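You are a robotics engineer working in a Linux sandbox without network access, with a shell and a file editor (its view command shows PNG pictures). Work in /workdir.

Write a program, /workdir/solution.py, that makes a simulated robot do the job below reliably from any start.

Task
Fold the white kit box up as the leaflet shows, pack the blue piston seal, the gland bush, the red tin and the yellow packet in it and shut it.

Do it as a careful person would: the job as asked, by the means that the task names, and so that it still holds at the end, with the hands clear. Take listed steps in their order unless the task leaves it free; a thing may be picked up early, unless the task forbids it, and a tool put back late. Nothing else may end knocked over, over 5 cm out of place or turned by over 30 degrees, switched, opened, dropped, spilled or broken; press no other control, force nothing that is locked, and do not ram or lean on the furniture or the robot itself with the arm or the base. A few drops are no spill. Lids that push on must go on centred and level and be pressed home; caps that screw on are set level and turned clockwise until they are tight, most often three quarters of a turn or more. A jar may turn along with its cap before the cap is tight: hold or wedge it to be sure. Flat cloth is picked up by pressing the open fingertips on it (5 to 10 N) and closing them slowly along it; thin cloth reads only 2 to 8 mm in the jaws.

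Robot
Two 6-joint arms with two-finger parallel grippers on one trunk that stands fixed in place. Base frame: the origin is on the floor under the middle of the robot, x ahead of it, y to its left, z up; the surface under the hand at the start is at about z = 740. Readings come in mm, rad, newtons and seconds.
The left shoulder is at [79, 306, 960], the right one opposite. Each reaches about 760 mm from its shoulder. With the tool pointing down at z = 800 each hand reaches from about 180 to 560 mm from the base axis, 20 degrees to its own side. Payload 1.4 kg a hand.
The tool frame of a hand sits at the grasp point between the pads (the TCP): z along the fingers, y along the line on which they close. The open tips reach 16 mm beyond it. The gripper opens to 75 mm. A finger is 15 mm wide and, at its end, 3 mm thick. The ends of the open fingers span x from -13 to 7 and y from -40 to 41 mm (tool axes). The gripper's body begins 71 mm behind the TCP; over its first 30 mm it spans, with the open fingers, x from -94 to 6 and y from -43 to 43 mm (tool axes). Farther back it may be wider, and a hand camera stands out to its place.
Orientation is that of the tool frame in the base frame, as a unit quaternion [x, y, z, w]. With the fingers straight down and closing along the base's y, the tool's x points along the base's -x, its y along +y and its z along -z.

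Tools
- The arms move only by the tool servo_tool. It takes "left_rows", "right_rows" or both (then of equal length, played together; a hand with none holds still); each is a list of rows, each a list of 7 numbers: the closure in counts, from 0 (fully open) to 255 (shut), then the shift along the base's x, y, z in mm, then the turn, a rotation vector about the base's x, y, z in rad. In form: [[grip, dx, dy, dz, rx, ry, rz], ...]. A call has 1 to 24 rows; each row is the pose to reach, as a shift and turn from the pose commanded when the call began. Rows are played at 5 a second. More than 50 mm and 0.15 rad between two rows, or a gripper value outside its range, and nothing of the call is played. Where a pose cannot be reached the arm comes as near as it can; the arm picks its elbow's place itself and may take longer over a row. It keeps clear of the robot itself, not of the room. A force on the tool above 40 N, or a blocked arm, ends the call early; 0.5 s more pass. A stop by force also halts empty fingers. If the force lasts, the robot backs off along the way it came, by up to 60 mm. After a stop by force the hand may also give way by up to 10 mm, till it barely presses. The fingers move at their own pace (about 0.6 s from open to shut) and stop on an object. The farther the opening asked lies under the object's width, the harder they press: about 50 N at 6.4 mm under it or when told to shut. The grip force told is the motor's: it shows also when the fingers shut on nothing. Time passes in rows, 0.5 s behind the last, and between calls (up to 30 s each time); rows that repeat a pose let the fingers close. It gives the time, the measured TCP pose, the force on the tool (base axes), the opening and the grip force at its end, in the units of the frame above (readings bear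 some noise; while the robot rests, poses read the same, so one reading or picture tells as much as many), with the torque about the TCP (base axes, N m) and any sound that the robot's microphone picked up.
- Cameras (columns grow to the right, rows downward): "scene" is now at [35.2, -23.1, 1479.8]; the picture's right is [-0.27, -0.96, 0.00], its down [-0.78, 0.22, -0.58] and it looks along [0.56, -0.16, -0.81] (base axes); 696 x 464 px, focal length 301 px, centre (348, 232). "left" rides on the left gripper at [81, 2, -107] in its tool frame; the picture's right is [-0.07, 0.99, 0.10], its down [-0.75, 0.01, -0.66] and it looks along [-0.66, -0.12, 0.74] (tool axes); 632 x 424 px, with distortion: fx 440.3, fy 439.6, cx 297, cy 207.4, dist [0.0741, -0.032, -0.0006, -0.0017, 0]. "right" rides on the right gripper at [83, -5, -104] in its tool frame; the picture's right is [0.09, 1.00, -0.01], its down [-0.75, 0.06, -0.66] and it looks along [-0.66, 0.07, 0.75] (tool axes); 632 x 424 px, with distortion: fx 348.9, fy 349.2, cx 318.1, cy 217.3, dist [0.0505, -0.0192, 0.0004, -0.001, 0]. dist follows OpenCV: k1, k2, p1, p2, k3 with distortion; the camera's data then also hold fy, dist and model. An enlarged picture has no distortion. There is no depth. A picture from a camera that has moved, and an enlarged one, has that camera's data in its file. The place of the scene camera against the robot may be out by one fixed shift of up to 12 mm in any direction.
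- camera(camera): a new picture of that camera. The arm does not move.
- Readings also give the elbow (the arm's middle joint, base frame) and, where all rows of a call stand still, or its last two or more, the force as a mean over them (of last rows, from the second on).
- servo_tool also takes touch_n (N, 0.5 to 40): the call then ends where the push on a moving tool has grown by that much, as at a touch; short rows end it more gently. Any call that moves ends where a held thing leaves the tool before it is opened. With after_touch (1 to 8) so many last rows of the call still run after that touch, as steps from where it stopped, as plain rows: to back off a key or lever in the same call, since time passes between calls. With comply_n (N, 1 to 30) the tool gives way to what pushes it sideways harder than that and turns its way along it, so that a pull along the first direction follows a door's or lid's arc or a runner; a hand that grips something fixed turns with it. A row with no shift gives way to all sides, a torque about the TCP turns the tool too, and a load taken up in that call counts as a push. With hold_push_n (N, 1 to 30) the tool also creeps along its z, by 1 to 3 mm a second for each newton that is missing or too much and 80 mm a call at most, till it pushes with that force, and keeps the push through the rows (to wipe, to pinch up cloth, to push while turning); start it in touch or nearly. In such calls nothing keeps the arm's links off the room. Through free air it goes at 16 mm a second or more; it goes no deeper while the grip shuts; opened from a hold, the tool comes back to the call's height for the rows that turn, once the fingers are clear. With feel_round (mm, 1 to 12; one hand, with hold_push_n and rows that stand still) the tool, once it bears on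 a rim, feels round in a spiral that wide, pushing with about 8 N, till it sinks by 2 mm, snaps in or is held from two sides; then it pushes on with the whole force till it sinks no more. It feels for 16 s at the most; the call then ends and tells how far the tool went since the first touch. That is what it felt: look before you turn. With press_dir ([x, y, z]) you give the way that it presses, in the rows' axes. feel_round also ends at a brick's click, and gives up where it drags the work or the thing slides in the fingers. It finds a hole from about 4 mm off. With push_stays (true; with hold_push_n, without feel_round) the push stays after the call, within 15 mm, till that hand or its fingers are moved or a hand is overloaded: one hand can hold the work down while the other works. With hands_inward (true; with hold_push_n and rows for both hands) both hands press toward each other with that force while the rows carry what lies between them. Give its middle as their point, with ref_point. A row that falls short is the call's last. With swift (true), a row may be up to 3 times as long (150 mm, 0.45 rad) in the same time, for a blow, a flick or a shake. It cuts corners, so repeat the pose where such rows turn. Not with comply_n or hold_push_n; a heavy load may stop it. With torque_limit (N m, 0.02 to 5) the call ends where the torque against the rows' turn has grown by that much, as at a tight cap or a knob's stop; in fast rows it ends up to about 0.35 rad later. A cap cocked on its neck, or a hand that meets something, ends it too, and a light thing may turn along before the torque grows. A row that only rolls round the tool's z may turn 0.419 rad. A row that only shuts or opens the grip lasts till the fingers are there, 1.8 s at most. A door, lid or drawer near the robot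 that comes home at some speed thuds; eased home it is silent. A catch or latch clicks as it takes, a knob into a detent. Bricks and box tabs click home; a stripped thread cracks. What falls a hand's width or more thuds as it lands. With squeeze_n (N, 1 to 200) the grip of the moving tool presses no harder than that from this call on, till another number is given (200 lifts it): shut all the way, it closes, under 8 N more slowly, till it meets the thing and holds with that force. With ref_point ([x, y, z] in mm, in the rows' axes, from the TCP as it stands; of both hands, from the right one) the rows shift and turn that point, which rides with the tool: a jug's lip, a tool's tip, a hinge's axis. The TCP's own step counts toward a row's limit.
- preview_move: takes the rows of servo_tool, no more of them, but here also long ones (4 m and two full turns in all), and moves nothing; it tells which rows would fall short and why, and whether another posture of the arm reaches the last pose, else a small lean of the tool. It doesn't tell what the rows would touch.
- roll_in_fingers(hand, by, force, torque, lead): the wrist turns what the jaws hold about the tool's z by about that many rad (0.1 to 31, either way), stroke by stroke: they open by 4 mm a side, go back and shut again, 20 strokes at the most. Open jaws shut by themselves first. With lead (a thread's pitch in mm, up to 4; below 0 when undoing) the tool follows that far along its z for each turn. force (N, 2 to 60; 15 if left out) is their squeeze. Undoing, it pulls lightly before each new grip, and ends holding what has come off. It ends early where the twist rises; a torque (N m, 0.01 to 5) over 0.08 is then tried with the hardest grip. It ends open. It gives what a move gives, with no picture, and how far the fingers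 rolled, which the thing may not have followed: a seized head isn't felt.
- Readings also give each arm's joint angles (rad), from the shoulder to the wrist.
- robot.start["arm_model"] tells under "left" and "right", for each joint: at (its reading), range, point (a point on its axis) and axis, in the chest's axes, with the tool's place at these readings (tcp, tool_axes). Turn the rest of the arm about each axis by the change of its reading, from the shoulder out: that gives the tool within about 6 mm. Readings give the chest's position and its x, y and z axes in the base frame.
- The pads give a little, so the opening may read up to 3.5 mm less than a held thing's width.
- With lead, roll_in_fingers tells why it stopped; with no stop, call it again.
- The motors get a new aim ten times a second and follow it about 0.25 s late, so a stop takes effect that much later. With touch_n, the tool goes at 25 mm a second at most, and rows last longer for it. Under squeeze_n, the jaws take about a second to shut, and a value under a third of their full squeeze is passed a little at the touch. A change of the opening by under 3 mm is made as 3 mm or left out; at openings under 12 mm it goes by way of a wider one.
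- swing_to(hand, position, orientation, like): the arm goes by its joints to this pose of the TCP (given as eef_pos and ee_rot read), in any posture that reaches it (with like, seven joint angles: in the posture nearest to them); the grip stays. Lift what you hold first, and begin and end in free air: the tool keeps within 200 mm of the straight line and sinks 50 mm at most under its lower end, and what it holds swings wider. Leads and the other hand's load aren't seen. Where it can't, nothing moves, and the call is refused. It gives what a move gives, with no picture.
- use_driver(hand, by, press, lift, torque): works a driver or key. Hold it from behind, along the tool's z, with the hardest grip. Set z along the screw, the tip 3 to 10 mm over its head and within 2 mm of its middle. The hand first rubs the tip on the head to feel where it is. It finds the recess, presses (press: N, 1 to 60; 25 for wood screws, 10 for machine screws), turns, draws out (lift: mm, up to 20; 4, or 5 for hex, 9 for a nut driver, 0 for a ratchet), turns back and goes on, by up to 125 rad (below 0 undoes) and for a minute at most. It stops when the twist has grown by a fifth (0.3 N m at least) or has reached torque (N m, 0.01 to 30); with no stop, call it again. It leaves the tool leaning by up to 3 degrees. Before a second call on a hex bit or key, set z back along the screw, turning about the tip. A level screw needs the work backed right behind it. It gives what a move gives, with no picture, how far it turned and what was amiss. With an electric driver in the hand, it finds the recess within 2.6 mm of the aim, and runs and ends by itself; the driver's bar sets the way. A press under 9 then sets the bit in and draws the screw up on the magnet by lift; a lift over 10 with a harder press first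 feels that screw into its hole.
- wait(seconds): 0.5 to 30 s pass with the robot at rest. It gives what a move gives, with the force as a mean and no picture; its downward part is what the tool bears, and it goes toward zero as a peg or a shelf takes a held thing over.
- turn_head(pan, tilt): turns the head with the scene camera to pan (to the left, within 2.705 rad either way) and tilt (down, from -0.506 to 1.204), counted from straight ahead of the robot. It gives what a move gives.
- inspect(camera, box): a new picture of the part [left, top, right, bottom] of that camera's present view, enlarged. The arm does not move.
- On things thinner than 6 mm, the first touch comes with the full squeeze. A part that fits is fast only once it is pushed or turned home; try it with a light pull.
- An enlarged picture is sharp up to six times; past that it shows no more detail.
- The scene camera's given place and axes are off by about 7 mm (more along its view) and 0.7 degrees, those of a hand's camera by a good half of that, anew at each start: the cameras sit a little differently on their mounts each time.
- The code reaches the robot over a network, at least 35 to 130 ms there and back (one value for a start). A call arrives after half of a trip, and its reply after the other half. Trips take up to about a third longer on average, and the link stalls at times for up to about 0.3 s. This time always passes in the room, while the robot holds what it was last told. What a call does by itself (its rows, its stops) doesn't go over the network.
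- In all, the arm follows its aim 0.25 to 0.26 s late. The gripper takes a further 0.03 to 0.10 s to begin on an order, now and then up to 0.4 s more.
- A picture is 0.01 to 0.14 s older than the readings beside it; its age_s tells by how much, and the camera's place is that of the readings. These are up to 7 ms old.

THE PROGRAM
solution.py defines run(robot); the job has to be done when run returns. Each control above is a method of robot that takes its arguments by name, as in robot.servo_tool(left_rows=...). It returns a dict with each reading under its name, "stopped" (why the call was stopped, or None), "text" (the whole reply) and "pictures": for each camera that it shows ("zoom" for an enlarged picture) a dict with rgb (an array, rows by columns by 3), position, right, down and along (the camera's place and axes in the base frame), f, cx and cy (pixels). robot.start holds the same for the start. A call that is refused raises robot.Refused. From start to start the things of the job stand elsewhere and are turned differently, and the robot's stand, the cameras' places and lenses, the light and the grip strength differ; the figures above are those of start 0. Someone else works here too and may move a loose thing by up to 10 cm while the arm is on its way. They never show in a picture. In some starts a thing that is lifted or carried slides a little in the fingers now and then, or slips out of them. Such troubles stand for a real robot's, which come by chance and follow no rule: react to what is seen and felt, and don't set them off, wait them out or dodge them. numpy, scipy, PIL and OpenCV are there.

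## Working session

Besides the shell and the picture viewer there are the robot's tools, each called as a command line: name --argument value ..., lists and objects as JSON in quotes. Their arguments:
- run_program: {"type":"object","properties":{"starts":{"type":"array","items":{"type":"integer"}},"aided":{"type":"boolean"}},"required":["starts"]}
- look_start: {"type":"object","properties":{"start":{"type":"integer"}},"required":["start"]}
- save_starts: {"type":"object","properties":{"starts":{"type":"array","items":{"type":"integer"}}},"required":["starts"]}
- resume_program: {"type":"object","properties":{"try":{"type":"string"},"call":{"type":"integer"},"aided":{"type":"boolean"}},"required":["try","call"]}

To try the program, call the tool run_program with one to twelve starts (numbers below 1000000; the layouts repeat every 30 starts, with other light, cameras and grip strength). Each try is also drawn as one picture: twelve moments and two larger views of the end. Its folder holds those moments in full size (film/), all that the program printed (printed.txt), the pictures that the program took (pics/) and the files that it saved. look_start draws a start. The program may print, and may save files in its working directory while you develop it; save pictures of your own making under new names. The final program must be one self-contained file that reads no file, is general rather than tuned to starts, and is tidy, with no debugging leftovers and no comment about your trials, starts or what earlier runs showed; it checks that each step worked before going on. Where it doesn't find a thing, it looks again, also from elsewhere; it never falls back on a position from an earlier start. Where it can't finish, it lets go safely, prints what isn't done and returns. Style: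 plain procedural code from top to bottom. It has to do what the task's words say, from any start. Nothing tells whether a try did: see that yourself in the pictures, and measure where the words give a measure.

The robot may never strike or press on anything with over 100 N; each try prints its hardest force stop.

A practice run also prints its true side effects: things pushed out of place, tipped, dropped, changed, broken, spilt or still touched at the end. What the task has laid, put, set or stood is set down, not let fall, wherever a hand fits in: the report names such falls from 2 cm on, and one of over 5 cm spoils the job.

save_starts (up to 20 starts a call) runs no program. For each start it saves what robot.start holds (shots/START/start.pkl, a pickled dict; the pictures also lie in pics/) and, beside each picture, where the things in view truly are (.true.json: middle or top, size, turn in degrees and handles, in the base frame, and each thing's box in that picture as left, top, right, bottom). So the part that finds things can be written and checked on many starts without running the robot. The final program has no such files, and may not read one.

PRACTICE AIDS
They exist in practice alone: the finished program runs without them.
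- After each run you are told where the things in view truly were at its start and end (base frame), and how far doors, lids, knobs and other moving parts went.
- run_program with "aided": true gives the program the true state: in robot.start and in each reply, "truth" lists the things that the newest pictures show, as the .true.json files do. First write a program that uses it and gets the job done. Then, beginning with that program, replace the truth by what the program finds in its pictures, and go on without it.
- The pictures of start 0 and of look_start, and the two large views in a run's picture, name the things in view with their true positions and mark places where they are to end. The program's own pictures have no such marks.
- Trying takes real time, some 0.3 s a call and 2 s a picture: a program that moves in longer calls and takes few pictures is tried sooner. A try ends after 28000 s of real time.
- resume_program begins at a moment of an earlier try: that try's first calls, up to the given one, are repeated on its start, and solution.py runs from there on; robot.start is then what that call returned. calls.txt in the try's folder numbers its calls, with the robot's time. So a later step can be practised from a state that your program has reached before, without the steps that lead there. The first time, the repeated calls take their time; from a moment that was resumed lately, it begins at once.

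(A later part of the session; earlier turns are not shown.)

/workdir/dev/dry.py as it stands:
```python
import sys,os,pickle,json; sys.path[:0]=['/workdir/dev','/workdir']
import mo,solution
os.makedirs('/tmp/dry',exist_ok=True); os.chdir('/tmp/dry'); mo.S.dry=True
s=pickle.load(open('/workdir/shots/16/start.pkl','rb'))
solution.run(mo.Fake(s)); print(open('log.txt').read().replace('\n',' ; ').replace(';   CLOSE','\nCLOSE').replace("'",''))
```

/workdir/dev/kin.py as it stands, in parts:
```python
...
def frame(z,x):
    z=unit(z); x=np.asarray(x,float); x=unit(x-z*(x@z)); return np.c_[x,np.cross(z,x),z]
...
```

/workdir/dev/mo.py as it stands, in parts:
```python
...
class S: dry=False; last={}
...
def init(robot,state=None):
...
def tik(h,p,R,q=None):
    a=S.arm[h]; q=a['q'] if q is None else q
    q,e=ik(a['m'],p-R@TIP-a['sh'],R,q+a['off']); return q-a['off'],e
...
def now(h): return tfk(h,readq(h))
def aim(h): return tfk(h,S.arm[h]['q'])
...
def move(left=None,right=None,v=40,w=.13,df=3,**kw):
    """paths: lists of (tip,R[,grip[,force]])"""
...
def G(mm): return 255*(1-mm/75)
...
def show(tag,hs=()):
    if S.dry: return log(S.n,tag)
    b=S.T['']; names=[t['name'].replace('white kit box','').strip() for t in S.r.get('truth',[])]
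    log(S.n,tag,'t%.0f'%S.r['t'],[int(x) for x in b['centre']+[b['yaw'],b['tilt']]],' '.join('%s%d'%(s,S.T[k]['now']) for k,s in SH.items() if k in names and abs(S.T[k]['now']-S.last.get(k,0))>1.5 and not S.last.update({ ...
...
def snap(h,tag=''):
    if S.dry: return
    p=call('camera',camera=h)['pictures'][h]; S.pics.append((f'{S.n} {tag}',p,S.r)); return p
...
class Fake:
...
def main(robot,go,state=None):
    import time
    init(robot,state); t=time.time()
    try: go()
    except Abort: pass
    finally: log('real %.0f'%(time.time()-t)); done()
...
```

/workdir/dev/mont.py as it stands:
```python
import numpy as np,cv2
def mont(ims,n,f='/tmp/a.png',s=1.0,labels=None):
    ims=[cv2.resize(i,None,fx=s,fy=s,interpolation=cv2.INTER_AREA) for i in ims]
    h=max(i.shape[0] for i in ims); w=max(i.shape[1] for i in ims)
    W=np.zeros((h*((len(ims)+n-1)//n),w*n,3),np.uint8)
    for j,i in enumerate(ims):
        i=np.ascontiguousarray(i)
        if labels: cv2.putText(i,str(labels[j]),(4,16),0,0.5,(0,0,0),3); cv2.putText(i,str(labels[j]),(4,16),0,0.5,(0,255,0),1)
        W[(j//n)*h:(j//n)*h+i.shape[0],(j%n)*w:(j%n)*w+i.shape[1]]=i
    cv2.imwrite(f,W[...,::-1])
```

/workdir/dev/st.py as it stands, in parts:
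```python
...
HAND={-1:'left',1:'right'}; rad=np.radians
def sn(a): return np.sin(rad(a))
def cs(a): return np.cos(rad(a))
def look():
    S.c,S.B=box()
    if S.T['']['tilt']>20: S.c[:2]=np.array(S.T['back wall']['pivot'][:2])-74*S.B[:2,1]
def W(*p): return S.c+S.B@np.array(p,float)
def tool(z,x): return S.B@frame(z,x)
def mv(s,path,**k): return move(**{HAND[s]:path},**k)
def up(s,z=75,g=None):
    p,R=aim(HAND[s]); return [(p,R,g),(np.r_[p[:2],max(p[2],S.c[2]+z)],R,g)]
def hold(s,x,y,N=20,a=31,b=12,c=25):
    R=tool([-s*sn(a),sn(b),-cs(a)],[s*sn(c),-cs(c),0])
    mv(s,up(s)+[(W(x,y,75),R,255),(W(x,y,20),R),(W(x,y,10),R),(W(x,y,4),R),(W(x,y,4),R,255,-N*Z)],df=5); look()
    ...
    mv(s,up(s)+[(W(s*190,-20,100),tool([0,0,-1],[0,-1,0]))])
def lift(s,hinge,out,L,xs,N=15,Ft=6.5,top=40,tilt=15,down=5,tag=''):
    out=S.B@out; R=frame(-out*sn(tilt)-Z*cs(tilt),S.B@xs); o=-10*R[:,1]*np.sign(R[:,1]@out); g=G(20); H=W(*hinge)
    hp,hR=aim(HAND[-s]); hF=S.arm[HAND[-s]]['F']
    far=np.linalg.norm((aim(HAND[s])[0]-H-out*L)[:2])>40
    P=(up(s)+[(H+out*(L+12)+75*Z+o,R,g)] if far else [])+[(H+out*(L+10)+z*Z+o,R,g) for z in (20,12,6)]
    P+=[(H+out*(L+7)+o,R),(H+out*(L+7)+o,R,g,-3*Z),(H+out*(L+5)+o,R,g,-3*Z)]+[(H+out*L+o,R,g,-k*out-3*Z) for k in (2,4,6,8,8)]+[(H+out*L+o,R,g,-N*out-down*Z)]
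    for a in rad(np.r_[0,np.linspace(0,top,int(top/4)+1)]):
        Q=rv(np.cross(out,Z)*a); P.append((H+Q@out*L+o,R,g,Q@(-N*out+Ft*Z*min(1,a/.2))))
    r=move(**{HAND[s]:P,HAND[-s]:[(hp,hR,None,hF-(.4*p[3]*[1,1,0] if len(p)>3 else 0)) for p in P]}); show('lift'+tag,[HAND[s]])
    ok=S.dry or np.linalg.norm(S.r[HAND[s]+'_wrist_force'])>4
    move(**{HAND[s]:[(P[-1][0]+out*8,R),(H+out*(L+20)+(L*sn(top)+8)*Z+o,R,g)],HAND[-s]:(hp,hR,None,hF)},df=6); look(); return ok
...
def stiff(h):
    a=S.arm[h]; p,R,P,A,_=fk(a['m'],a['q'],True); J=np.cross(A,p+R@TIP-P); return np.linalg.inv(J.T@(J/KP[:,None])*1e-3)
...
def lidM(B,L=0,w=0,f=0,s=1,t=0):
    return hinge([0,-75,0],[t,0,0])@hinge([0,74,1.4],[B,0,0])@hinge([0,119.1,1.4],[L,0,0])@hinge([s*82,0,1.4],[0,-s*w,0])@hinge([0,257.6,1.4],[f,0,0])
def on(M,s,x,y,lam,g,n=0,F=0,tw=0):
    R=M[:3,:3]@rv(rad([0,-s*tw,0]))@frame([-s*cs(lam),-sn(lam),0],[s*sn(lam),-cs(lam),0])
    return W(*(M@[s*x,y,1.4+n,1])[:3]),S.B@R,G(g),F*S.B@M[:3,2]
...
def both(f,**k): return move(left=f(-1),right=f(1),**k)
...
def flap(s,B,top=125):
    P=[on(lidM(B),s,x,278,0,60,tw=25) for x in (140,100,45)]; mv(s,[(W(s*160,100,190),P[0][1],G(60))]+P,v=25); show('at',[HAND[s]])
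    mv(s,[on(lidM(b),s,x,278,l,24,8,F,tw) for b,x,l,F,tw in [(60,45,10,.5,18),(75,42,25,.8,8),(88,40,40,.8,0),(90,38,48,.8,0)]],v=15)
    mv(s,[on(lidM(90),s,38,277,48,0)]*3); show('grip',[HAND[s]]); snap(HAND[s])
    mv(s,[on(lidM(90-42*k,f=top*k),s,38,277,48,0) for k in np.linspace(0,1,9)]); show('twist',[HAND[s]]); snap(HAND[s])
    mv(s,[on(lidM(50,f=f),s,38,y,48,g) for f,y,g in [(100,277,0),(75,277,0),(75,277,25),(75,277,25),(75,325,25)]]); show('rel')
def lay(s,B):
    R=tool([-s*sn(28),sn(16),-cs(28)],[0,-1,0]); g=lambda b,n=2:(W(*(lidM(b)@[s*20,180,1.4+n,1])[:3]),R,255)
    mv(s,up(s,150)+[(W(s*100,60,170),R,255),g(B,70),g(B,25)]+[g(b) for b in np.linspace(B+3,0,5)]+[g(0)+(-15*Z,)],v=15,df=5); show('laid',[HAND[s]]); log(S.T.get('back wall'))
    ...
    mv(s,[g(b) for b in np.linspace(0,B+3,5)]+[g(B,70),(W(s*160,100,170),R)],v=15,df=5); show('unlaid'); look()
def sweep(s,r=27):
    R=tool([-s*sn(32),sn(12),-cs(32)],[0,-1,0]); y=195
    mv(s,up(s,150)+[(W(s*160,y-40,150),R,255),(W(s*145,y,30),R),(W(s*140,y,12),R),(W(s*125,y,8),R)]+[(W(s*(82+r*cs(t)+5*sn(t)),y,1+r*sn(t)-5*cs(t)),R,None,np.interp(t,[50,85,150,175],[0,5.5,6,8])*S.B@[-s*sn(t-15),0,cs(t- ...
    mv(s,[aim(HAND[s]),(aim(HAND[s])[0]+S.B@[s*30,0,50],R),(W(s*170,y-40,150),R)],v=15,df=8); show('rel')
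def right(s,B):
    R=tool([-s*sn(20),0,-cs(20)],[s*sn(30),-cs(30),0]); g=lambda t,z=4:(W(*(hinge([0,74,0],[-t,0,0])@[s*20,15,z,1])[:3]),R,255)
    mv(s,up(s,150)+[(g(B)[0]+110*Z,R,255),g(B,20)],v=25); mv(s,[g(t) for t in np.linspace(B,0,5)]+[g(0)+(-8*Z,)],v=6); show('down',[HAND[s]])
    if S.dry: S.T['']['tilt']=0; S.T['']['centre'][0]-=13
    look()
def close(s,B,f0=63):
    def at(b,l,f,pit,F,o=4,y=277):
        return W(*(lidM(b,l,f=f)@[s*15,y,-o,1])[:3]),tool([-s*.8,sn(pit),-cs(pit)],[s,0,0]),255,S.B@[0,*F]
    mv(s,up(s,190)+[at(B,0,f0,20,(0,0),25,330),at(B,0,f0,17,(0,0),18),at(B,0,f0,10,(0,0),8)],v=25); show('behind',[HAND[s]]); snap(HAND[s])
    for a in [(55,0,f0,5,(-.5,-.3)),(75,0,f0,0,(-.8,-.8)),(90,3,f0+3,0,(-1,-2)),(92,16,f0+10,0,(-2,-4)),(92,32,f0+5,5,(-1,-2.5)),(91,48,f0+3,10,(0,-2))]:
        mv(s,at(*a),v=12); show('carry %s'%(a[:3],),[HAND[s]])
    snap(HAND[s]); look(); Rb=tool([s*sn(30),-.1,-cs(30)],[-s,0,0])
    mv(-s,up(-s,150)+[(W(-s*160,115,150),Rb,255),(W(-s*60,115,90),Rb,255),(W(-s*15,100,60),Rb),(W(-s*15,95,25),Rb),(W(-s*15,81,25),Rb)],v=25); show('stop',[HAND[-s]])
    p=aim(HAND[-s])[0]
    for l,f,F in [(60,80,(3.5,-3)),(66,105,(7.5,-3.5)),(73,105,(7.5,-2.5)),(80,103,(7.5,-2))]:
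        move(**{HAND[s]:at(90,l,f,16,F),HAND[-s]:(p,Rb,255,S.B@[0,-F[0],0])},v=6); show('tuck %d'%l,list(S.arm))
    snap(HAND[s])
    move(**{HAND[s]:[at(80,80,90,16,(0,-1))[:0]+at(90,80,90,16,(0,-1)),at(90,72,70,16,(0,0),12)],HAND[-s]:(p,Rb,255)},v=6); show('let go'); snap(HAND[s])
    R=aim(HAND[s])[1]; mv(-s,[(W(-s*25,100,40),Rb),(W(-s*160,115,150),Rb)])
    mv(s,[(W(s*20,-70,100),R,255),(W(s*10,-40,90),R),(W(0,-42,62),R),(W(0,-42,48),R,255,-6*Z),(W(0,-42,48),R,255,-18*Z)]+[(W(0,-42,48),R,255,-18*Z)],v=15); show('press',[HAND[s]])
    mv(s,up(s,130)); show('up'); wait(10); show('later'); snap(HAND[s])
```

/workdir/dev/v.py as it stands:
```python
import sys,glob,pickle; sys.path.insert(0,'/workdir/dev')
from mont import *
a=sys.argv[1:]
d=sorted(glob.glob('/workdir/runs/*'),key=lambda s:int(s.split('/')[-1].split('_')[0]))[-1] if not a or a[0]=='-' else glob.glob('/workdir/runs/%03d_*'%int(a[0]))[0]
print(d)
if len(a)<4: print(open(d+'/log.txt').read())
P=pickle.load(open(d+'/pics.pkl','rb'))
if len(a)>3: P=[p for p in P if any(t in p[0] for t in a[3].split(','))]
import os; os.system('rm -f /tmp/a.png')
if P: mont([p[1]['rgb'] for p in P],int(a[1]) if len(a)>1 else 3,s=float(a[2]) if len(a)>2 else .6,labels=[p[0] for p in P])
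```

View /tmp/a.png

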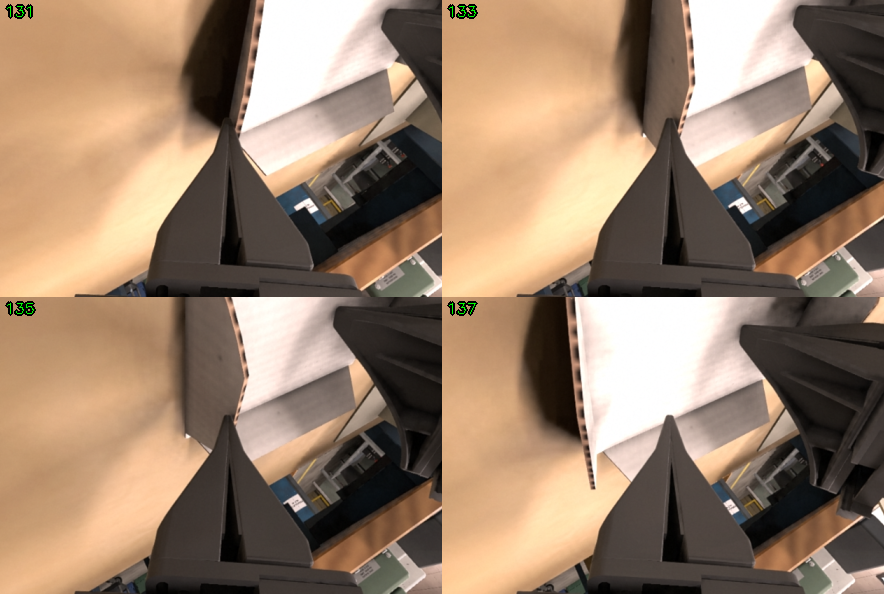

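```bash
cd /workdir; python3 - <<'E'
s=open('dev/st.py').read()
a=s.index('def sweep'); b=s.index('def right')
s=s[:a]+'''def sweep(s,r=22):
    R=tool([-s*sn(32),sn(20),-cs(32)],[0,-1,0]); y=200
    mv(s,up(s,150)+[(W(s*160,y-40,150),R,255),(W(s*145,y,30),R),(W(s*140,y,16),R),(W(s*125,y,14),R)]+[(W(s*(82+r*cs(t)+5*sn(t)),y,1+r*sn(t)-5*cs(t)),R,None,np.interp(t,[60,90,140,175],[0,3,4.5,10])*S.B@[-s*sn(t),0,cs(t)]) for t in list(np.linspace(50,175,11))+[175]]); show('over',[HAND[s]])
    mv(s,[aim(HAND[s]),(aim(HAND[s])[0]+S.B@[s*30,0,50],R),(W(s*170,y-40,150),R)],v=15,df=8); show('rel')
'''+s[b:]
s=s.replace("lidM(b,l,f=f)@[s*15,y,-o,1]","lidM(b,l,f=f)@[s*25,y,-o,1]")
open('dev/st.py','w').write(s)
E
cat > solution.py <<'E'
import sys; sys.path.insert(0,'/workdir/dev')
from st import *
def run(robot): main(robot,go,('051_start16',127))
def Bk(): return 34 if S.dry else S.T['back wall']['now']
def go():
    look(); sweep(1); mv(-1,up(-1,170)); right(-1,Bk()); close(-1,Bk())
E
python3 dev/dry.py | grep -o 'CLOSE[^;]*; [^;]*\|IK[^;]*'
```

```text
CLOSE 149 (body, (22, body, 12)) ; 149 press 
```

```bash
cd /workdir; python3 - <<'E'
s=open('dev/st.py').read()
s=s.replace("R=aim(HAND[s])[1]; mv(-s,[(W(-s*25,100,40),Rb)","R=tool([-s*.5,0,-1],[s,0,0]); mv(-s,[(W(-s*25,100,40),Rb)")
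s=s.replace("S.T['']['centre'][0]-=13","S.T['']['centre'][0]=325")
open('dev/st.py','w').write(s)
E
python3 dev/dry.py | grep -o 'CLOSE[^;]*; [^;]*\|IK[^;]*'
```

```text
(no output)
```

resume_program --try "051_start16" --call 127 --aided true

```text
start 16: the program ran to its end; ended at 366 s after 23 calls; force stops 0; side effects: the hand isn't clear of sk box; picture: runs/054_start16/film.png
truly, at the start (base frame, mm): white kit box middle [361.0, 7.0, 735.0], turned -92.0 degrees; blue piston seal middle [283.0, 229.0, 742.0], turned 62.0 degrees; white kit box inside top [363.0, 7.0, 737.0], turned -92.0 degrees; gland bush middle [517.0, 226.0, 742.0], turned -103.0 degrees; red tin middle [344.0, -291.0, 743.0], turned -123.0 degrees; yellow packet middle [295.0, -184.0, 743.0], turned -99.0 degrees; white kit box left front ear middle [266.0, 120.0, 735.0], turned to -0.0 degrees (shut 90.0, open 0.0); white kit box right side middle [357.0, -102.0, 735.0], turned to 0.0 degrees (shut 90.0, open 0.0); white kit box left side middle [365.0, 116.0, 735.0], turned to 0.0 degrees (shut 90.0, open 0.0); white kit box right front ear middle [257.0, -98.0, 735.0], turned to -0.0 degrees (shut 90.0, open 0.0); white kit box front wall middle [264.0, 11.0, 735.0], turned to -0.0 degrees (shut 90.0, open 0.0); white kit box wall top middle [238.0, 12.0, 735.0], turned to -0.0 degrees (shut 90.0, open 0.0); white kit box right back ear middle [453.0, -106.0, 735.0], turned to 0.0 degrees (shut 90.0, open 0.0); white kit box inner wall middle [213.0, 13.0, 735.0], turned to 0.0 degrees (shut 90.0, open 0.0); white kit box left back ear middle [461.0, 112.0, 735.0], turned to 0.0 degrees (shut 90.0, open 0.0); white kit box back wall middle [458.0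, 3.0, 735.0], turned to -0.0 degrees (shut 90.0, open 0.0)
truly, at the end (base frame, mm): white kit box middle [265.0, -1.0, 735.0], turned -97.0 degrees; blue piston seal middle [283.0, 229.0, 742.0], turned 62.0 degrees; white kit box inside top [267.0, -1.0, 737.0], turned -97.0 degrees; gland bush middle [517.0, 226.0, 742.0], turned -103.0 degrees; red tin middle [344.0, -291.0, 743.0], turned -123.0 degrees; yellow packet middle [295.0, -184.0, 743.0], turned -99.0 degrees; white kit box back wall middle [357.0, -12.0, 749.0], turned to 37.1 degrees (shut 90.0, open 0.0); white kit box right back ear middle [328.0, -71.0, 758.0], turned to 90.1 degrees (shut 90.0, open 0.0); white kit box wall top middle [194.0, 7.0, 781.0], turned to 79.7 degrees (shut 90.0, open 0.0); white kit box left front ear middle [201.0, 65.0, 758.0], turned to 89.6 degrees (shut 90.0, open 0.0); white kit box inner wall middle [198.0, 7.0, 759.0], turned to 99.2 degrees (shut 90.0, open 0.0); white kit box front wall middle [191.0, 7.0, 758.0], turned to 89.4 degrees (shut 90.0, open 0.0); white kit box left side middle [275.0, 85.0, 758.0], turned to 88.7 degrees (shut 90.0, open 0.0); white kit box left back ear middle [343.0, 51.0, 758.0], turned to 88.8 degrees (shut 90.0, open 0.0); white kit box lid middle [429.0, -21.0, 804.0], turned to 0.1 degrees (shut 90.0, open 0.0); white kit box right side middle [255.0, -88.0, 758.0], turned to 88.7 degrees (shut 90.0, open 0.0)
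truly, parts that move: white kit box left front ear turns from 90 (shut) to 0 (open) degrees: -0 at the start, -0 to 89.6 on the way, 89.6 at the end; white kit box right side turns from 90 (shut) to 0 (open) degrees: 0 at the start, 0 to 88.7 on the way, 88.7 at the end; white kit box left side turns from 90 (shut) to 0 (open) degrees: 0 at the start, 0 to 88.7 on the way, 88.7 at the end; white kit box right front ear turns from 90 (shut) to 0 (open) degrees: -0 at the start, -0 to -0 on the way, -0 at the end; white kit box front wall turns from 90 (shut) to 0 (open) degrees: -0 at the start, -0 to 89.4 on the way, 89.4 at the end; white kit box wall top turns from 90 (shut) to 0 (open) degrees: -0 at the start, -0 to 79.7 on the way, 79.7 at the end; white kit box right back ear turns from 90 (shut) to 0 (open) degrees: 0 at the start, 0 to 115.7 on the way, 90.1 at the end; white kit box inner wall turns from 90 (shut) to 0 (open) degrees: 0 at the start, 0 to 99.2 on the way, 99.2 at the end
```

```bash
cd /workdir; python3 dev/v.py - 3 .6
```

```text
/workdir/runs/054_start16
128 over t323 [338, 3, 776, -94, 33] L88 R88 LB88 RB88 F89 T79 B33 LW89 RW76 Fl62 | r err [-10.4 -20.2 -11.6] F [-3.7 -6.5 12.7] g0.0
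129 rel t326 [338, 3, 776, -94, 33] RW63
132 down t335 [325, 4, 735, -94, 0] B35 | l err [-2.3  2.3 -1.8] F [ 1.2 -0.7 10.1] g0.0
134 behind t342 [322, 3, 735, -93, 0]  | l err [-0.5  1.2 -2.2] F [-6.2  1.6 -1.2] g0.0
136 carry (55, 0, 63) t344 [302, 1, 735, -91, 0] B44 | l err [-2.7  0.3 -4.9] F [ 1.4 -1.2  0.1] g0.0
137 carry (75, 0, 63) t346 [286, 0, 735, -89, 0] B37 | l err [-6.   3.3 -6.5] F [ 2.2 -0.1  0. ] g0.0
138 carry (90, 3, 66) t347 [286, 0, 735, -89, 0]  | l err [-11.6   4.9 -11.5] F [ 3.2 -1.3  0. ] g0.0
139 carry (92, 16, 73) t349 [286, 0, 735, -89, 0]  | l err [-21.6  11.8 -16.3] F [ 2.4 -1.1  0.8] g0.0
140 carry (92, 32, 68) t350 [286, 0, 735, -89, 0]  | l err [-12.4   8.3 -12.1] F [ 1.4 -0.4  0.6] g0.0
141 carry (91, 48, 66) t352 [286, 0, 735, -89, 0]  | l err [-6.3  7.2 -8.8] F [1.7 0.  0.4] g0.0
144 stop t358 [286, 0, 735, -89, 0] LF89 I99 | r err [-2.4 -2.7 -5.8] F [ 3.5  1.5 -0.7] g0.0
145 tuck 60 t361 [285, 0, 735, -90, 0] RB108 | l err [10.3 11.5 -2.3] F [ 1.2 -1.1 -0.2] g0.0 | r err [-25.7  -8.2  -6.8] F [ 2.  -0.2 -0.3] g0.0
146 tuck 66 t363 [267, -1, 735, -96, 0] RB115 | l err [27.  12.   3.5] F [-0.4 -0.4  1.1] g0.0 | r err [-57.3 -16.9  -7.2] F [-0.7  0.4  0.2] g0.0
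147 tuck 73 t364 [265, -1, 735, -97, 0]  | l err [31.6  8.1  7.7] F [-0.5  2.   2.1] g0.0 | r err [-59.2 -17.8  -6.8] F [ 0.4  1.3 -0.1] g0.0
148 tuck 80 t365 [265, -1, 735, -97, 0]  | l err [31.7  5.   9.9] F [-0.3 -1.   1.7] g0.0 | r err [-59.2 -17.7  -6.8] F [-0.6  0.9  0.3] g0.0
NOTE 150 left hand out of reach, approached as far as the arm can: row 2 (row 2: the arm would meet the robot's body; short by 3.0 mm and 0.017 rad)
real 59
calls 150
```

View /tmp/a.png

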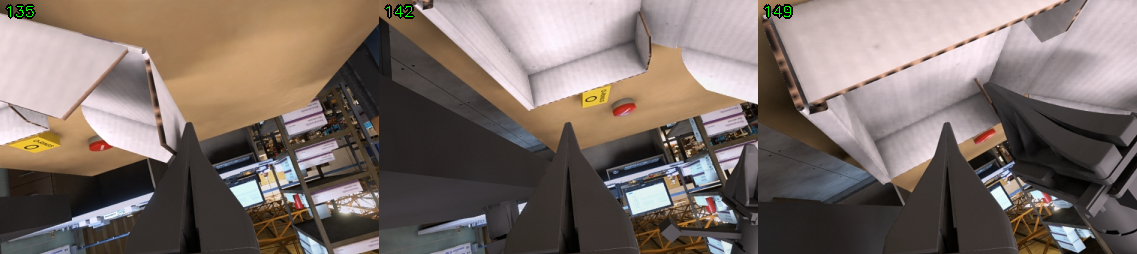

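```bash
cd /workdir; cat runs/048_start16/solution.py runs/048_start16/log.txt | cut -c1-230
```

```text
import sys; sys.path.insert(0,'/workdir/dev')
from st import *
def run(robot): main(robot,go,('046_start16',85))
def go():
    look(); park(1); tilt(-1); lidup(1); wings(1); hold2(1); flap(-1,Bk())
def Bk(): return 48 if S.dry else S.T['back wall']['now']
89 tilt t216 [334, 3, 754, -93, 15] L88 R88 LF89 RF89 LB89 RB89 F89 T81 I99 | l err [-0.9 -0.8  1.5] F [-0.8  1.7 10.1] g9.0
90 under t220 [334, 3, 754, -93, 15]  | r err [-2.6 -2.1 -2.1] F [ 1.4 -0.4  1.5] g49.9
93 free t224 [330, 4, 764, -95, 18] 
94 held t227 [335, 3, 735, -92, 0] B28 Lid9 RW4 | r err [-2.5 -2.7 -5.4] F [ 1.1 -0.7  0.1] g20.0
96 raised t231 [335, 3, 735, -92, 0] B86 Lid5 Fl-2 | r err [ 3.5 -1.2 -3.9] F [ 4.  -1.3 -1. ] g20.3
97 grip t234 [335, 3, 735, -92, 0] B60 Lid2 RW1 | r err [-0.6 -0.5 -3.7] F [-2.4  1.4  0.1] g2.0
99 grip t242 [335, 3, 735, -92, 0]  | l err [0.6 0.  0.5] F [ 0.3 -0.4  0.1] g2.0
100 both t245 [329, 2, 735, -92, 0] B51 LW53 RW54 | l err [-1.2 -1.8  0.5] F [ 1.3 -0.1 -1. ] g2.0 | r err [-3.4 -0.1 -3.6] F [-0.3  0.3 -2.6] g2.0
101 twist t248 [331, 2, 735, -92, 0] LW31 RW123 | l err [ 0.9 -0.1  0.4] F [-0.1 -1.2 -0.3] g2.0 | r err [-1.8 -0.5 -2.1] F [-4.1 -3.9  0.2] g2.0
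104 twist t253 [329, -1, 735, -92, 0] B49 Lid4 LW122 RW32 | l err [-0.8 -3.7  2.5] F [-4.1  4.1 -0.5] g2.0 | r err [-1.1 -3.7 -5. ] F [-1.8  0.9  0. ] g2.0
107 rel t258 [325, 4, 735, -94, 0] B35 Lid0 LW56 RW56
109 at t266 [325, 4, 735, -94, 0]  | l err [-1.4 -0.7 -2.5] F [ 4.   0.4 -0.5] g60.0
111 grip t271 [325, 4, 735, -94, 0] B84 Lid6 Fl0 | l err [2.3 1.6 1.1] F [-2.6  0.4  0.5] g2.0
113 twist t275 [325, 4, 735, -94, 0] B43 Lid3 Fl124 | l err [ 1.8  3.4 -3.6] F [-2.1  0.8  2. ] g2.0
115 rel t279 [325, 4, 735, -94, 0] B37 Lid0 Fl63
real 156
calls 115
```

```bash
cd /workdir; python3 - <<'E'
s=open('dev/st.py').read()
s+='''def pinch(s,b=52,r=24,y=197):
    M=lidM(b); h=HAND[s]; hp,hR=aim(HAND[-s])
    def at(t,g,F,tw,o=2):
        p,R,_,_=on(M,s,82+r*cs(t)+o*sn(t),y,20,g,r*sn(t)-o*cs(t),tw=tw); c=R[:,1]*np.sign(R[:,1]@S.B@M[:3,2])
        return p-c*g/2,R,G(g),F*S.B@M[:3,:3]@[-s*sn(t),0,cs(t)]
    g=lambda w,gap=0,x=100:on(lidM(b,w=w,s=s),s,x,195,20,gap)
    mv(s,[g(56),g(56,20),g(56,20),g(56,20,135),on(M,s,135,y,20,40,0,tw=20),at(56,40,0,10,14),at(56,40,0,10,6)],v=20); show('out',[h]); snap(h)
    for a in [(75,40,2.5,10),(95,40,4.5,10),(120,38,6,5),(140,30,6,0)]:
        p=at(*a); move(**{h:p,HAND[-s]:(hp,hR,None,-p[3])},v=6); show('push %d'%a[0],list(S.arm))
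    snap(h); p=on(M,s,58,y,20,0,3)
    move(**{h:[p[:3]+(-s*4*S.B[:,0],)]*3+[p],HAND[-s]:[(hp,hR,None,s*4*S.B[:,0])]*3+[(hp,hR)]}); show('pinch',list(S.arm)); snap(h)
'''
open('dev/st.py','w').write(s)
E
cat > solution.py <<'E'
import sys; sys.path.insert(0,'/workdir/dev')
from st import *
def run(robot): main(robot,go,('048_start16',106))
def go():
    look(); S.c[:2]=[335,3]; pinch(1); pinch(-1)
    both(lambda k:[on(lidM(45),k,x,197,20,g,n) for x,g,n in [(58,0,3),(66,30,8),(85,50,5),(130,50,5)]],v=10); show('rel')
E
python3 dev/dry.py | grep -o 'CLOSE[^;]*; [^;]*\|IK[^;]*'
```

```text
IK left [490.   55.6 829.3] 25.5 [0.19, 1.52, 0.26, 1.55, 0.29, -1.17] 
```

```bash
cd /workdir; cat > /tmp/q.py <<'E'
import sys,os,pickle; sys.path[:0]=['/workdir/dev']
from st import *
os.chdir('/tmp/dry'); S.dry=True
init(Fake(pickle.load(open('/workdir/shots/16/start.pkl','rb'))),('048_start16',106)); look(); S.c[:2]=[335,3]
for s in (-1,1):
 for b in (52,65):
  for lam in (20,5,-10):
    o=[]
    for x,tw in [(135,15),(100,10),(58,10),(58,0)]:
        p,R,_,_=on(lidM(b),s,x,197,lam,0,3,tw=tw); q,e=tik(HAND[s],p,R); o.append('%s %d'%(np.degrees(q[1:5]).round().astype(int),e))
    print(s,b,lam,*o)
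E
python3 /tmp/q.py
```

```text
-1 52 20 [55 71 56 26] 0 [59 66 58 23] 0 [56 71 43 23] 0 [74 39 81 17] 0
-1 52 5 [47 97 11 15] 0 [50 96  2 13] 0 [ 50 100 -19  16] 0 [56 89 -5  6] 0
-1 52 -10 [ 55 116 -76  15] 0 [ 61 111 -87  16] 5 [ 61 111 -86  21] 0 [ 74  96 -87  15] 89
-1 65 20 [40 95 34 26] 0 [43 91 35 24] 0 [42 95 21 25] 0 [52 76 51 19] 0
-1 65 5 [ 38 114 -11  15] 0 [ 41 112 -18  13] 0 [ 42 114 -35  18] 0 [ 48 103 -17   7] 0
-1 65 -10 [ 56 124 -87  15] 48 [ 60 119 -87  16] 72 [ 59 119 -87  22] 47 [ 70 106 -87  14] 136
1 52 20 [46 87 40 25] 0 [50 83 40 22] 0 [48 86 25 23] 0 [60 67 54 16] 0
1 52 5 [ 41 110  -9  16] 0 [ 44 109 -19  14] 0 [ 46 110 -35  18] 0 [ 53 103 -37   8] 0
1 52 -10 [ 52 125 -86  17] 0 [ 58 120 -89  18] 22 [ 58 118 -89  24] 13 [ 70 107 -89  17] 93
1 65 20 [ 32 108  20  26] 0 [ 36 104  19  24] 0 [ 36 106   5  26] 0 [44 91 30 19] 0
1 65 5 [ 33 125 -29  16] 0 [ 37 123 -37  15] 0 [ 39 123 -49  21] 0 [ 45 115 -43  10] 0
1 65 -10 [ 53 133 -89  17] 64 [ 57 128 -89  18] 82 [ 56 127 -89  25] 61 [ 66 117 -89  17] 132
```

```bash
cd /workdir; python3 - <<'E'
s=open('dev/st.py').read()
a=s.index('def pinch'); t=s[a:].replace('y,20,','y,15,').replace('b=52','b=58').replace('15,0,3)','15,0,3,tw=4)')
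open('dev/st.py','w').write(s[:a]+t)
E
sed -i 's/on(lidM(45),k,x,197,20,g,n)/on(lidM(50),k,x,197,15,g,n,tw=8)/' solution.py
python3 dev/dry.py | grep -o 'CLOSE[^;]*; [^;]*\|IK[^;]*'
```

```text
(no output)
```

resume_program --try "048_start16" --call 106 --aided true

```text
start 16: the program ran to its end; ended at 279 s after 19 calls; force stops 0; side effects: none; picture: runs/055_start16/film.png
truly, at the start (base frame, mm): white kit box middle [361.0, 7.0, 735.0], turned -92.0 degrees; blue piston seal middle [283.0, 229.0, 742.0], turned 62.0 degrees; white kit box inside top [363.0, 7.0, 737.0], turned -92.0 degrees; gland bush middle [517.0, 226.0, 742.0], turned -103.0 degrees; red tin middle [344.0, -291.0, 743.0], turned -123.0 degrees; yellow packet middle [295.0, -184.0, 743.0], turned -99.0 degrees; white kit box left front ear middle [266.0, 120.0, 735.0], turned to -0.0 degrees (shut 90.0, open 0.0); white kit box right side middle [357.0, -102.0, 735.0], turned to 0.0 degrees (shut 90.0, open 0.0); white kit box left side middle [365.0, 116.0, 735.0], turned to 0.0 degrees (shut 90.0, open 0.0); white kit box right front ear middle [257.0, -98.0, 735.0], turned to -0.0 degrees (shut 90.0, open 0.0); white kit box front wall middle [264.0, 11.0, 735.0], turned to -0.0 degrees (shut 90.0, open 0.0); white kit box wall top middle [238.0, 12.0, 735.0], turned to -0.0 degrees (shut 90.0, open 0.0); white kit box right back ear middle [453.0, -106.0, 735.0], turned to 0.0 degrees (shut 90.0, open 0.0); white kit box inner wall middle [213.0, 13.0, 735.0], turned to 0.0 degrees (shut 90.0, open 0.0); white kit box left back ear middle [461.0, 112.0, 735.0], turned to 0.0 degrees (shut 90.0, open 0.0); white kit box back wall middle [458.0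, 3.0, 735.0], turned to -0.0 degrees (shut 90.0, open 0.0)
truly, at the end (base frame, mm): white kit box middle [292.0, -29.0, 735.0], turned -89.0 degrees; blue piston seal middle [283.0, 229.0, 742.0], turned 62.0 degrees; white kit box inside top [294.0, -29.0, 737.0], turned -89.0 degrees; gland bush middle [517.0, 226.0, 742.0], turned -103.0 degrees; red tin middle [344.0, -291.0, 743.0], turned -123.0 degrees; yellow packet middle [295.0, -184.0, 743.0], turned -99.0 degrees; white kit box right lid wing middle [447.0, -111.0, 820.0], turned to 79.4 degrees (shut 90.0, open 0.0); white kit box left lid wing middle [448.0, 71.0, 814.0], turned to 32.0 degrees (shut 90.0, open 0.0); white kit box lid middle [454.0, -25.0, 806.0], turned to 14.7 degrees (shut 90.0, open 0.0); white kit box lid flap middle [517.0, -24.0, 867.0], turned to -1.3 degrees (shut 90.0, open 0.0); white kit box right back ear middle [365.0, -89.0, 758.0], turned to 88.7 degrees (shut 90.0, open 0.0); white kit box back wall middle [386.0, -27.0, 746.0], turned to 29.7 degrees (shut 90.0, open 0.0); white kit box left back ear middle [362.0, 34.0, 758.0], turned to 88.6 degrees (shut 90.0, open 0.0); white kit box right side middle [294.0, -116.0, 758.0], turned to 88.7 degrees (shut 90.0, open 0.0); white kit box left side middle [290.0, 58.0, 758.0], turned to 88.7 degrees (shut 90.0, open 0.0); white kit box wall top middle [221.0, -31.0, 781.0], turned to 79.8 degrees (shut 90.0, open 0.0)
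truly, parts that move: white kit box left front ear turns from 90 (shut) to 0 (open) degrees: -0 at the start, -0 to 89.6 on the way, 89.6 at the end; white kit box right side turns from 90 (shut) to 0 (open) degrees: 0 at the start, 0 to 88.8 on the way, 88.7 at the end; white kit box left side turns from 90 (shut) to 0 (open) degrees: 0 at the start, 0 to 88.8 on the way, 88.7 at the end; white kit box right front ear turns from 90 (shut) to 0 (open) degrees: -0 at the start, -0 to 89.6 on the way, 89.6 at the end; white kit box front wall turns from 90 (shut) to 0 (open) degrees: -0 at the start, -0 to 89.6 on the way, 89.4 at the end; white kit box wall top turns from 90 (shut) to 0 (open) degrees: -0 at the start, -0 to 81.6 on the way, 79.8 at the end; white kit box right back ear turns from 90 (shut) to 0 (open) degrees: 0 at the start, 0 to 89.3 on the way, 88.7 at the end; white kit box inner wall turns from 90 (shut) to 0 (open) degrees: 0 at the start, 0 to 99.2 on the way, 99.2 at the end
```

```bash
cd /workdir; python3 dev/v.py - 3 .6
```

```text
/workdir/runs/055_start16
107 out t260 [327, 1, 735, -93, 0] L88 R88 LF89 LB89 RB89 T79 B49 Lid4 LW54 RW55 | r err [ 0.4 -3.1 -1.9] F [ 2.3 -0.3 -0.9] g39.7
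109 push 75 t261 [318, 10, 743, -100, 5] LW63 RW63 | l err [-2.  -5.9  1.2] F [-0.9  1.  -0.4] g2.0 | r err [-4.4  1.7 -3.4] F [ 3.2 -1.1 -1.6] g39.7
110 push 95 t262 [316, 12, 746, -101, 7] LW64 | l err [-2.7 -7.3  2.3] F [-0.6  3.7  0.8] g2.0 | r err [-3.5 -1.6 -3.4] F [ 0.4 -3.7 -0.7] g39.7
111 push 120 t263 [321, 10, 740, -97, 3] LW60 | l err [-3.1 -2.   0.8] F [-0.8  5.  -0.5] g2.0 | r err [  8.   -8.2 -12.6] F [-3.3 -4.3  0.4] g36.8
112 push 140 t264 [325, 4, 735, -92, 0] LW54 | l err [-4.8 -1.  -0.3] F [-0.3  4.   1.3] g2.0 | r err [ 16.5 -15.3 -20. ] F [-0.5 -5.   0.2] g29.6
114 pinch t266 [327, 16, 737, -94, 1] B45 Lid8 LW59 | l err [ 1.9  7.9 -2.3] F [-0.6  3.4  3.6] g2.0 | r err [  3.6 -12.3 -11.5] F [ 1.3 -4.8 -0.9] g0.0
116 out t270 [294, 31, 735, -91, 0] B37 Lid0 | l err [0.2 2.  1.8] F [2.5 0.9 0.3] g40.0
118 push 75 t271 [292, 18, 736, -90, 1] F89 RW89 | l err [-0.1  3.  -1.4] F [ 3.5  4.2 -1.9] g40.3 | r err [-0.8 -3.9 -9.2] F [ 1.7 -2.8 -0.8] g0.0
119 push 95 t272 [293, 15, 736, -91, 0] RW107 | l err [ 3.3  4.5 -3.3] F [ 2.8  6.1 -0.7] g40.3 | r err [-2.4 -3.2 -7.1] F [ 1.3 -4.5 -1.1] g0.0
120 push 120 t273 [293, 44, 742, -102, 5] B35 RW115 | l err [18.3  9.9 -9.4] F [-1.8  4.1  0.6] g37.4 | r err [-17.1   0.9   0.5] F [ 0.8 -5.  -1.3] g0.0
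121 push 140 t274 [287, 51, 749, -107, 9] B33 LW55 RW118 | l err [ 22.4  15.  -17.5] F [0.1 3.5 0.1] g29.9 | r err [-24.9   2.3   6.1] F [-2.5 -4.   0.6] g0.0
123 pinch t276 [293, 11, 765, -97, 19] B31 Lid42 LW7 RW163 | l err [2.  8.6 0.8] F [1.6 2.3 1.2] g2.3 | r err [-16.    2.5   2.6] F [-0.8 -2.   0.5] g0.0
125 rel t279 [292, -29, 735, -89, 0] Lid14 LW32 RW79
real 55
calls 125
```

View /tmp/a.png

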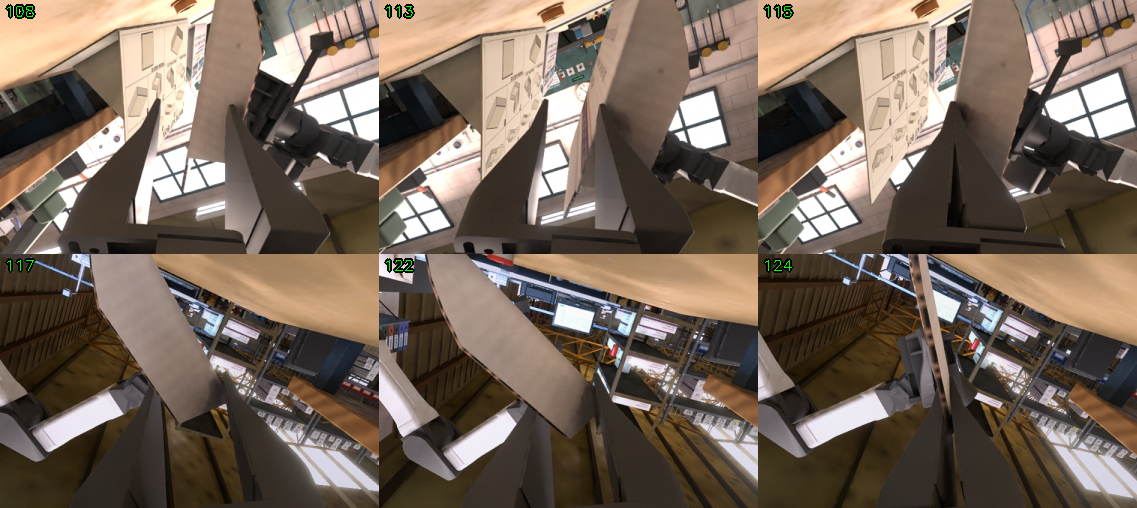

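```bash
cd /workdir; python3 - <<'E'
s=open('dev/st.py').read()
s=s[:s.index('def pinch')]
s=s.replace("def lift(s,hinge,out,L,xs,N=15,Ft=6.5,top=40,tilt=15,down=5,tag=''):","def lift(s,hinge,out,L,xs,N=15,Ft=6.5,top=40,tilt=15,down=5,tag='',pit=0):").replace("R=frame(-out*sn(tilt)-Z*cs(tilt),S.B@xs)","R=frame(-out*sn(tilt)-Z*cs(tilt)+sn(pit)*S.B[:,1],S.B@xs)")
s+='''def crank(s,x0,y,r,t,R,top=150,F=25):
    h=HAND[s]; Ft=2; arc=lambda t,f,u:(W(s*(x0+r*cs(t)+5*sn(t)),y,1+r*sn(t)-5*cs(t))+.3*f*S.B@[-s*sn(u),0,cs(u)],R,255,f*S.B@[-s*sn(u),0,cs(u)])
    for k in range(16):
        a=arc(t+18,Ft,t+12); mv(s,a,v=6,df=4)
        if S.dry: t+=18
        else:
            f=a[3]+stiff(h)@(a[0]-now(h)[0]); p=(now(h)[0]-.3*f-S.c)@S.B*[s,1,1]-[x0,y,1]; f=f@S.B*[s,1,1]; rr=np.hypot(p[0],p[2])
            t1=np.degrees(np.arctan2(p[2],p[0]))%360+np.degrees(5/rr); Ft=np.clip(f@[-sn(t1),0,cs(t1)],0,16); t=t1
            show('crank t%.0f r%.0f y%.0f Ft%.1f Fr%.1f'%(t,rr,p[1],Ft,f@[cs(t),0,sn(t)]))
        if t>top: break
    mv(s,[arc(t+10,Ft+3,t+15),arc(170,F,180),arc(170,F,180)],df=5); show('over',[h])
    mv(s,[arc(t,0,0),(arc(t,0,0)[0]+S.B@[s*30,0,50],R)],v=15,df=8); show('rel')
def wing(s):
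    y=200; R=tool([-s*sn(30),sn(20),-cs(30)],[0,-1,0])
    mv(s,up(s,150)+[(W(s*160,y-40,150),R,G(20))])
    for k in range(4):
        if lift(s,[s*82.1,y,0],[s,0,0],36.4,[0,-1,0],N=17,Ft=7.5,top=45,pit=20): break
    else: raise Abort
    mv(s,[(W(s*135,y,30),R,255),(W(s*135,y,12),R),(W(s*130,y,4),R),(W(s*116,y,4),R)])
    crank(s,82.1,y,27,15,R,F=15)
def lidrel(s):
    mv(s,[on(lidM(b),s,x,195,l,g,8,0,tw) for b,x,l,g,tw in [(70,92,12,20,3),(50,92,0,30,10),(38,92,-5,45,15),(38,150,-5,45,20)]],v=15); show('rel'); look()
'''
open('dev/st.py','w').write(s)
E
cat > solution.py <<'E'
import sys; sys.path.insert(0,'/workdir/dev')
from st import *
def run(robot): main(robot,go,('048_start16',96))
def Bk(): return 35 if S.dry else S.T['back wall']['now']
def go():
    look(); lidrel(1); flap(1,Bk()); mv(1,[(W(200,100,200),tool([-.5,.2,-1],[0,-1,0]))]); lay(-1,Bk()); look(); wing(1)
    mv(-1,up(-1,60)+[(W(-160,160,150),aim('left')[1])]); hold(1,10,195,25,a=28,b=20,c=10); wing(-1)
E
python3 dev/dry.py | grep -o 'CLOSE[^;]*; [^;]*\|IK[^;]*'
```

```text
CLOSE 101 (joint, (-1, right, 3, 16)) ; 101 twist 
```

resume_program --try "048_start16" --call 96 --aided true

```text
start 16: the program ran to its end; ended at 333 s after 40 calls; force stops 0; side effects: sk box lid is still touched; sk box left dust is still touched; picture: runs/056_start16/film.png
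truly, at the start (base frame, mm): white kit box middle [361.0, 7.0, 735.0], turned -92.0 degrees; blue piston seal middle [283.0, 229.0, 742.0], turned 62.0 degrees; white kit box inside top [363.0, 7.0, 737.0], turned -92.0 degrees; gland bush middle [517.0, 226.0, 742.0], turned -103.0 degrees; red tin middle [344.0, -291.0, 743.0], turned -123.0 degrees; yellow packet middle [295.0, -184.0, 743.0], turned -99.0 degrees; white kit box left front ear middle [266.0, 120.0, 735.0], turned to -0.0 degrees (shut 90.0, open 0.0); white kit box right side middle [357.0, -102.0, 735.0], turned to 0.0 degrees (shut 90.0, open 0.0); white kit box left side middle [365.0, 116.0, 735.0], turned to 0.0 degrees (shut 90.0, open 0.0); white kit box right front ear middle [257.0, -98.0, 735.0], turned to -0.0 degrees (shut 90.0, open 0.0); white kit box front wall middle [264.0, 11.0, 735.0], turned to -0.0 degrees (shut 90.0, open 0.0); white kit box wall top middle [238.0, 12.0, 735.0], turned to -0.0 degrees (shut 90.0, open 0.0); white kit box right back ear middle [453.0, -106.0, 735.0], turned to 0.0 degrees (shut 90.0, open 0.0); white kit box inner wall middle [213.0, 13.0, 735.0], turned to 0.0 degrees (shut 90.0, open 0.0); white kit box left back ear middle [461.0, 112.0, 735.0], turned to 0.0 degrees (shut 90.0, open 0.0); white kit box back wall middle [458.0, 3.0, 735.0], turned to -0.0 degrees (shut 90.0, open 0.0)
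truly, at the end (base frame, mm): white kit box middle [352.0, -4.0, 776.0], turned -89.0 degrees; blue piston seal middle [283.0, 229.0, 742.0], turned 62.0 degrees; white kit box inside top [354.0, -4.0, 776.0], turned -89.0 degrees; gland bush middle [517.0, 226.0, 742.0], turned -103.0 degrees; red tin middle [344.0, -291.0, 743.0], turned -123.0 degrees; yellow packet middle [295.0, -184.0, 743.0], turned -99.0 degrees; white kit box left lid wing middle [528.0, 99.0, 737.0], turned to 7.1 degrees (shut 90.0, open 0.0); white kit box lid middle [528.0, 0.0, 735.0], turned to 0.0 degrees (shut 90.0, open 0.0); white kit box right lid wing middle [533.0, -99.0, 735.0], turned to 0.1 degrees (shut 90.0, open 0.0); white kit box lid flap middle [605.0, 2.0, 751.0], turned to 63.6 degrees (shut 90.0, open 0.0); white kit box back wall middle [436.0, -2.0, 735.0], turned to 33.1 degrees (shut 90.0, open 0.0); white kit box right back ear middle [426.0, -64.0, 756.0], turned to 88.6 degrees (shut 90.0, open 0.0); white kit box left back ear middle [422.0, 59.0, 756.0], turned to 88.7 degrees (shut 90.0, open 0.0); white kit box left side middle [362.0, 83.0, 795.0], turned to 88.7 degrees (shut 90.0, open 0.0); white kit box right side middle [366.0, -91.0, 795.0], turned to 88.7 degrees (shut 90.0, open 0.0); white kit box wall top middle [317.0, -5.0, 853.0], turned to 79.7 degrees (shut 90.0, open 0.0)
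truly, parts that move: white kit box left front ear turns from 90 (shut) to 0 (open) degrees: -0 at the start, -0 to 89.6 on the way, 89.6 at the end; white kit box right side turns from 90 (shut) to 0 (open) degrees: 0 at the start, 0 to 88.8 on the way, 88.7 at the end; white kit box left side turns from 90 (shut) to 0 (open) degrees: 0 at the start, 0 to 88.8 on the way, 88.7 at the end; white kit box right front ear turns from 90 (shut) to 0 (open) degrees: -0 at the start, -0 to 89.6 on the way, 89.6 at the end; white kit box front wall turns from 90 (shut) to 0 (open) degrees: -0 at the start, -0 to 89.6 on the way, 89.5 at the end; white kit box wall top turns from 90 (shut) to 0 (open) degrees: -0 at the start, -0 to 81.6 on the way, 79.7 at the end; white kit box right back ear turns from 90 (shut) to 0 (open) degrees: 0 at the start, 0 to 89.3 on the way, 88.6 at the end; white kit box inner wall turns from 90 (shut) to 0 (open) degrees: 0 at the start, 0 to 99.2 on the way, 99.2 at the end
```

```bash
cd /workdir; python3 dev/v.py - 3 .6 | cut -c1-170
```

```text
/workdir/runs/056_start16
97 rel t235 [335, 3, 735, -92, 0] L88 R88 LF89 RF89 LB89 RB89 F89 T79 I99 B36
98 at t239 [335, 3, 735, -92, 0]  | r err [-0.7 -2.9 -2.2] F [-1.  -0.4  0.6] g61.2
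NOTE 100 the left forearm leant on something, up to 7 N
100 grip t244 [334, 2, 735, -93, 0] B83 Lid7 | r err [ 3.1 -7.2 -2.2] F [-1.6 -1.7 -0.2] g2.0
102 twist t248 [334, 2, 735, -93, 0] B41 Lid3 Fl126 | r err [ 3. -9. -8.] F [-2.8 -4.   2.8] g2.0
104 rel t252 [334, 2, 735, -93, 0] B37 Fl64
108 laid t267 [347, 1, 776, -93, 33] B33 Lid0 | l err [-4.3  3.3 -3. ] F [-0.2  0.  13.1] g0.0
{'name': 'white kit box back wall', 'centre': [431.0, -3.0, 735.0], 'moves': 'turns', 'axis': [-0.05, -1.0, 0.0], 'pivot': [409.0, -2.0, 735.0], 'now': 33.4, 'shut_open':
111 lift t277 [349, 0, 776, -91, 33]  | r err [-18.2  96.   21.7] F [ 2.2  0.  -0.1] g19.1
114 lift t286 [350, -2, 776, -90, 33]  | r err [-28.   97.6  20.6] F [-2.2 -2.8 -0.6] g19.1
117 lift t294 [351, -3, 776, -89, 33]  | r err [-29.   98.9  20.6] F [-2.7 -1.5  1. ] g19.1
120 lift t303 [352, -4, 776, -89, 33]  | r err [-33.4  96.5  16.7] F [-5.2 -1.8  1.2] g19.1
123 crank t53 r26 y5 Ft0.7 Fr1.0 t307 [352, -4, 776, -89, 33] 
124 crank t78 r25 y1 Ft0.0 Fr1.1 t308 [352, -4, 776, -89, 33] 
125 crank t92 r26 y0 Ft0.1 Fr0.3 t309 [352, -4, 776, -89, 33] 
126 crank t110 r27 y-0 Ft0.3 Fr-0.1 t310 [352, -4, 776, -89, 33] 
127 crank t128 r24 y-1 Ft0.0 Fr0.6 t311 [352, -4, 776, -89, 33] 
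128 crank t148 r23 y-2 Ft0.2 Fr0.5 t312 [352, -4, 776, -89, 33] 
129 crank t171 r23 y-2 Ft0.1 Fr0.5 t313 [352, -4, 776, -89, 33] 
130 over t315 [352, -4, 776, -89, 33]  | r err [-6.5 -8.1 -9.2] F [-0.8  0.3 13.1] g0.0
131 rel t317 [352, -4, 776, -89, 33] 
NOTE 136 left hand out of reach, approached as far as the arm can: row 4 (row 4: the arm would meet the other arm; short by 3.0 mm and 0.017 rad)
real 156
calls 136
```

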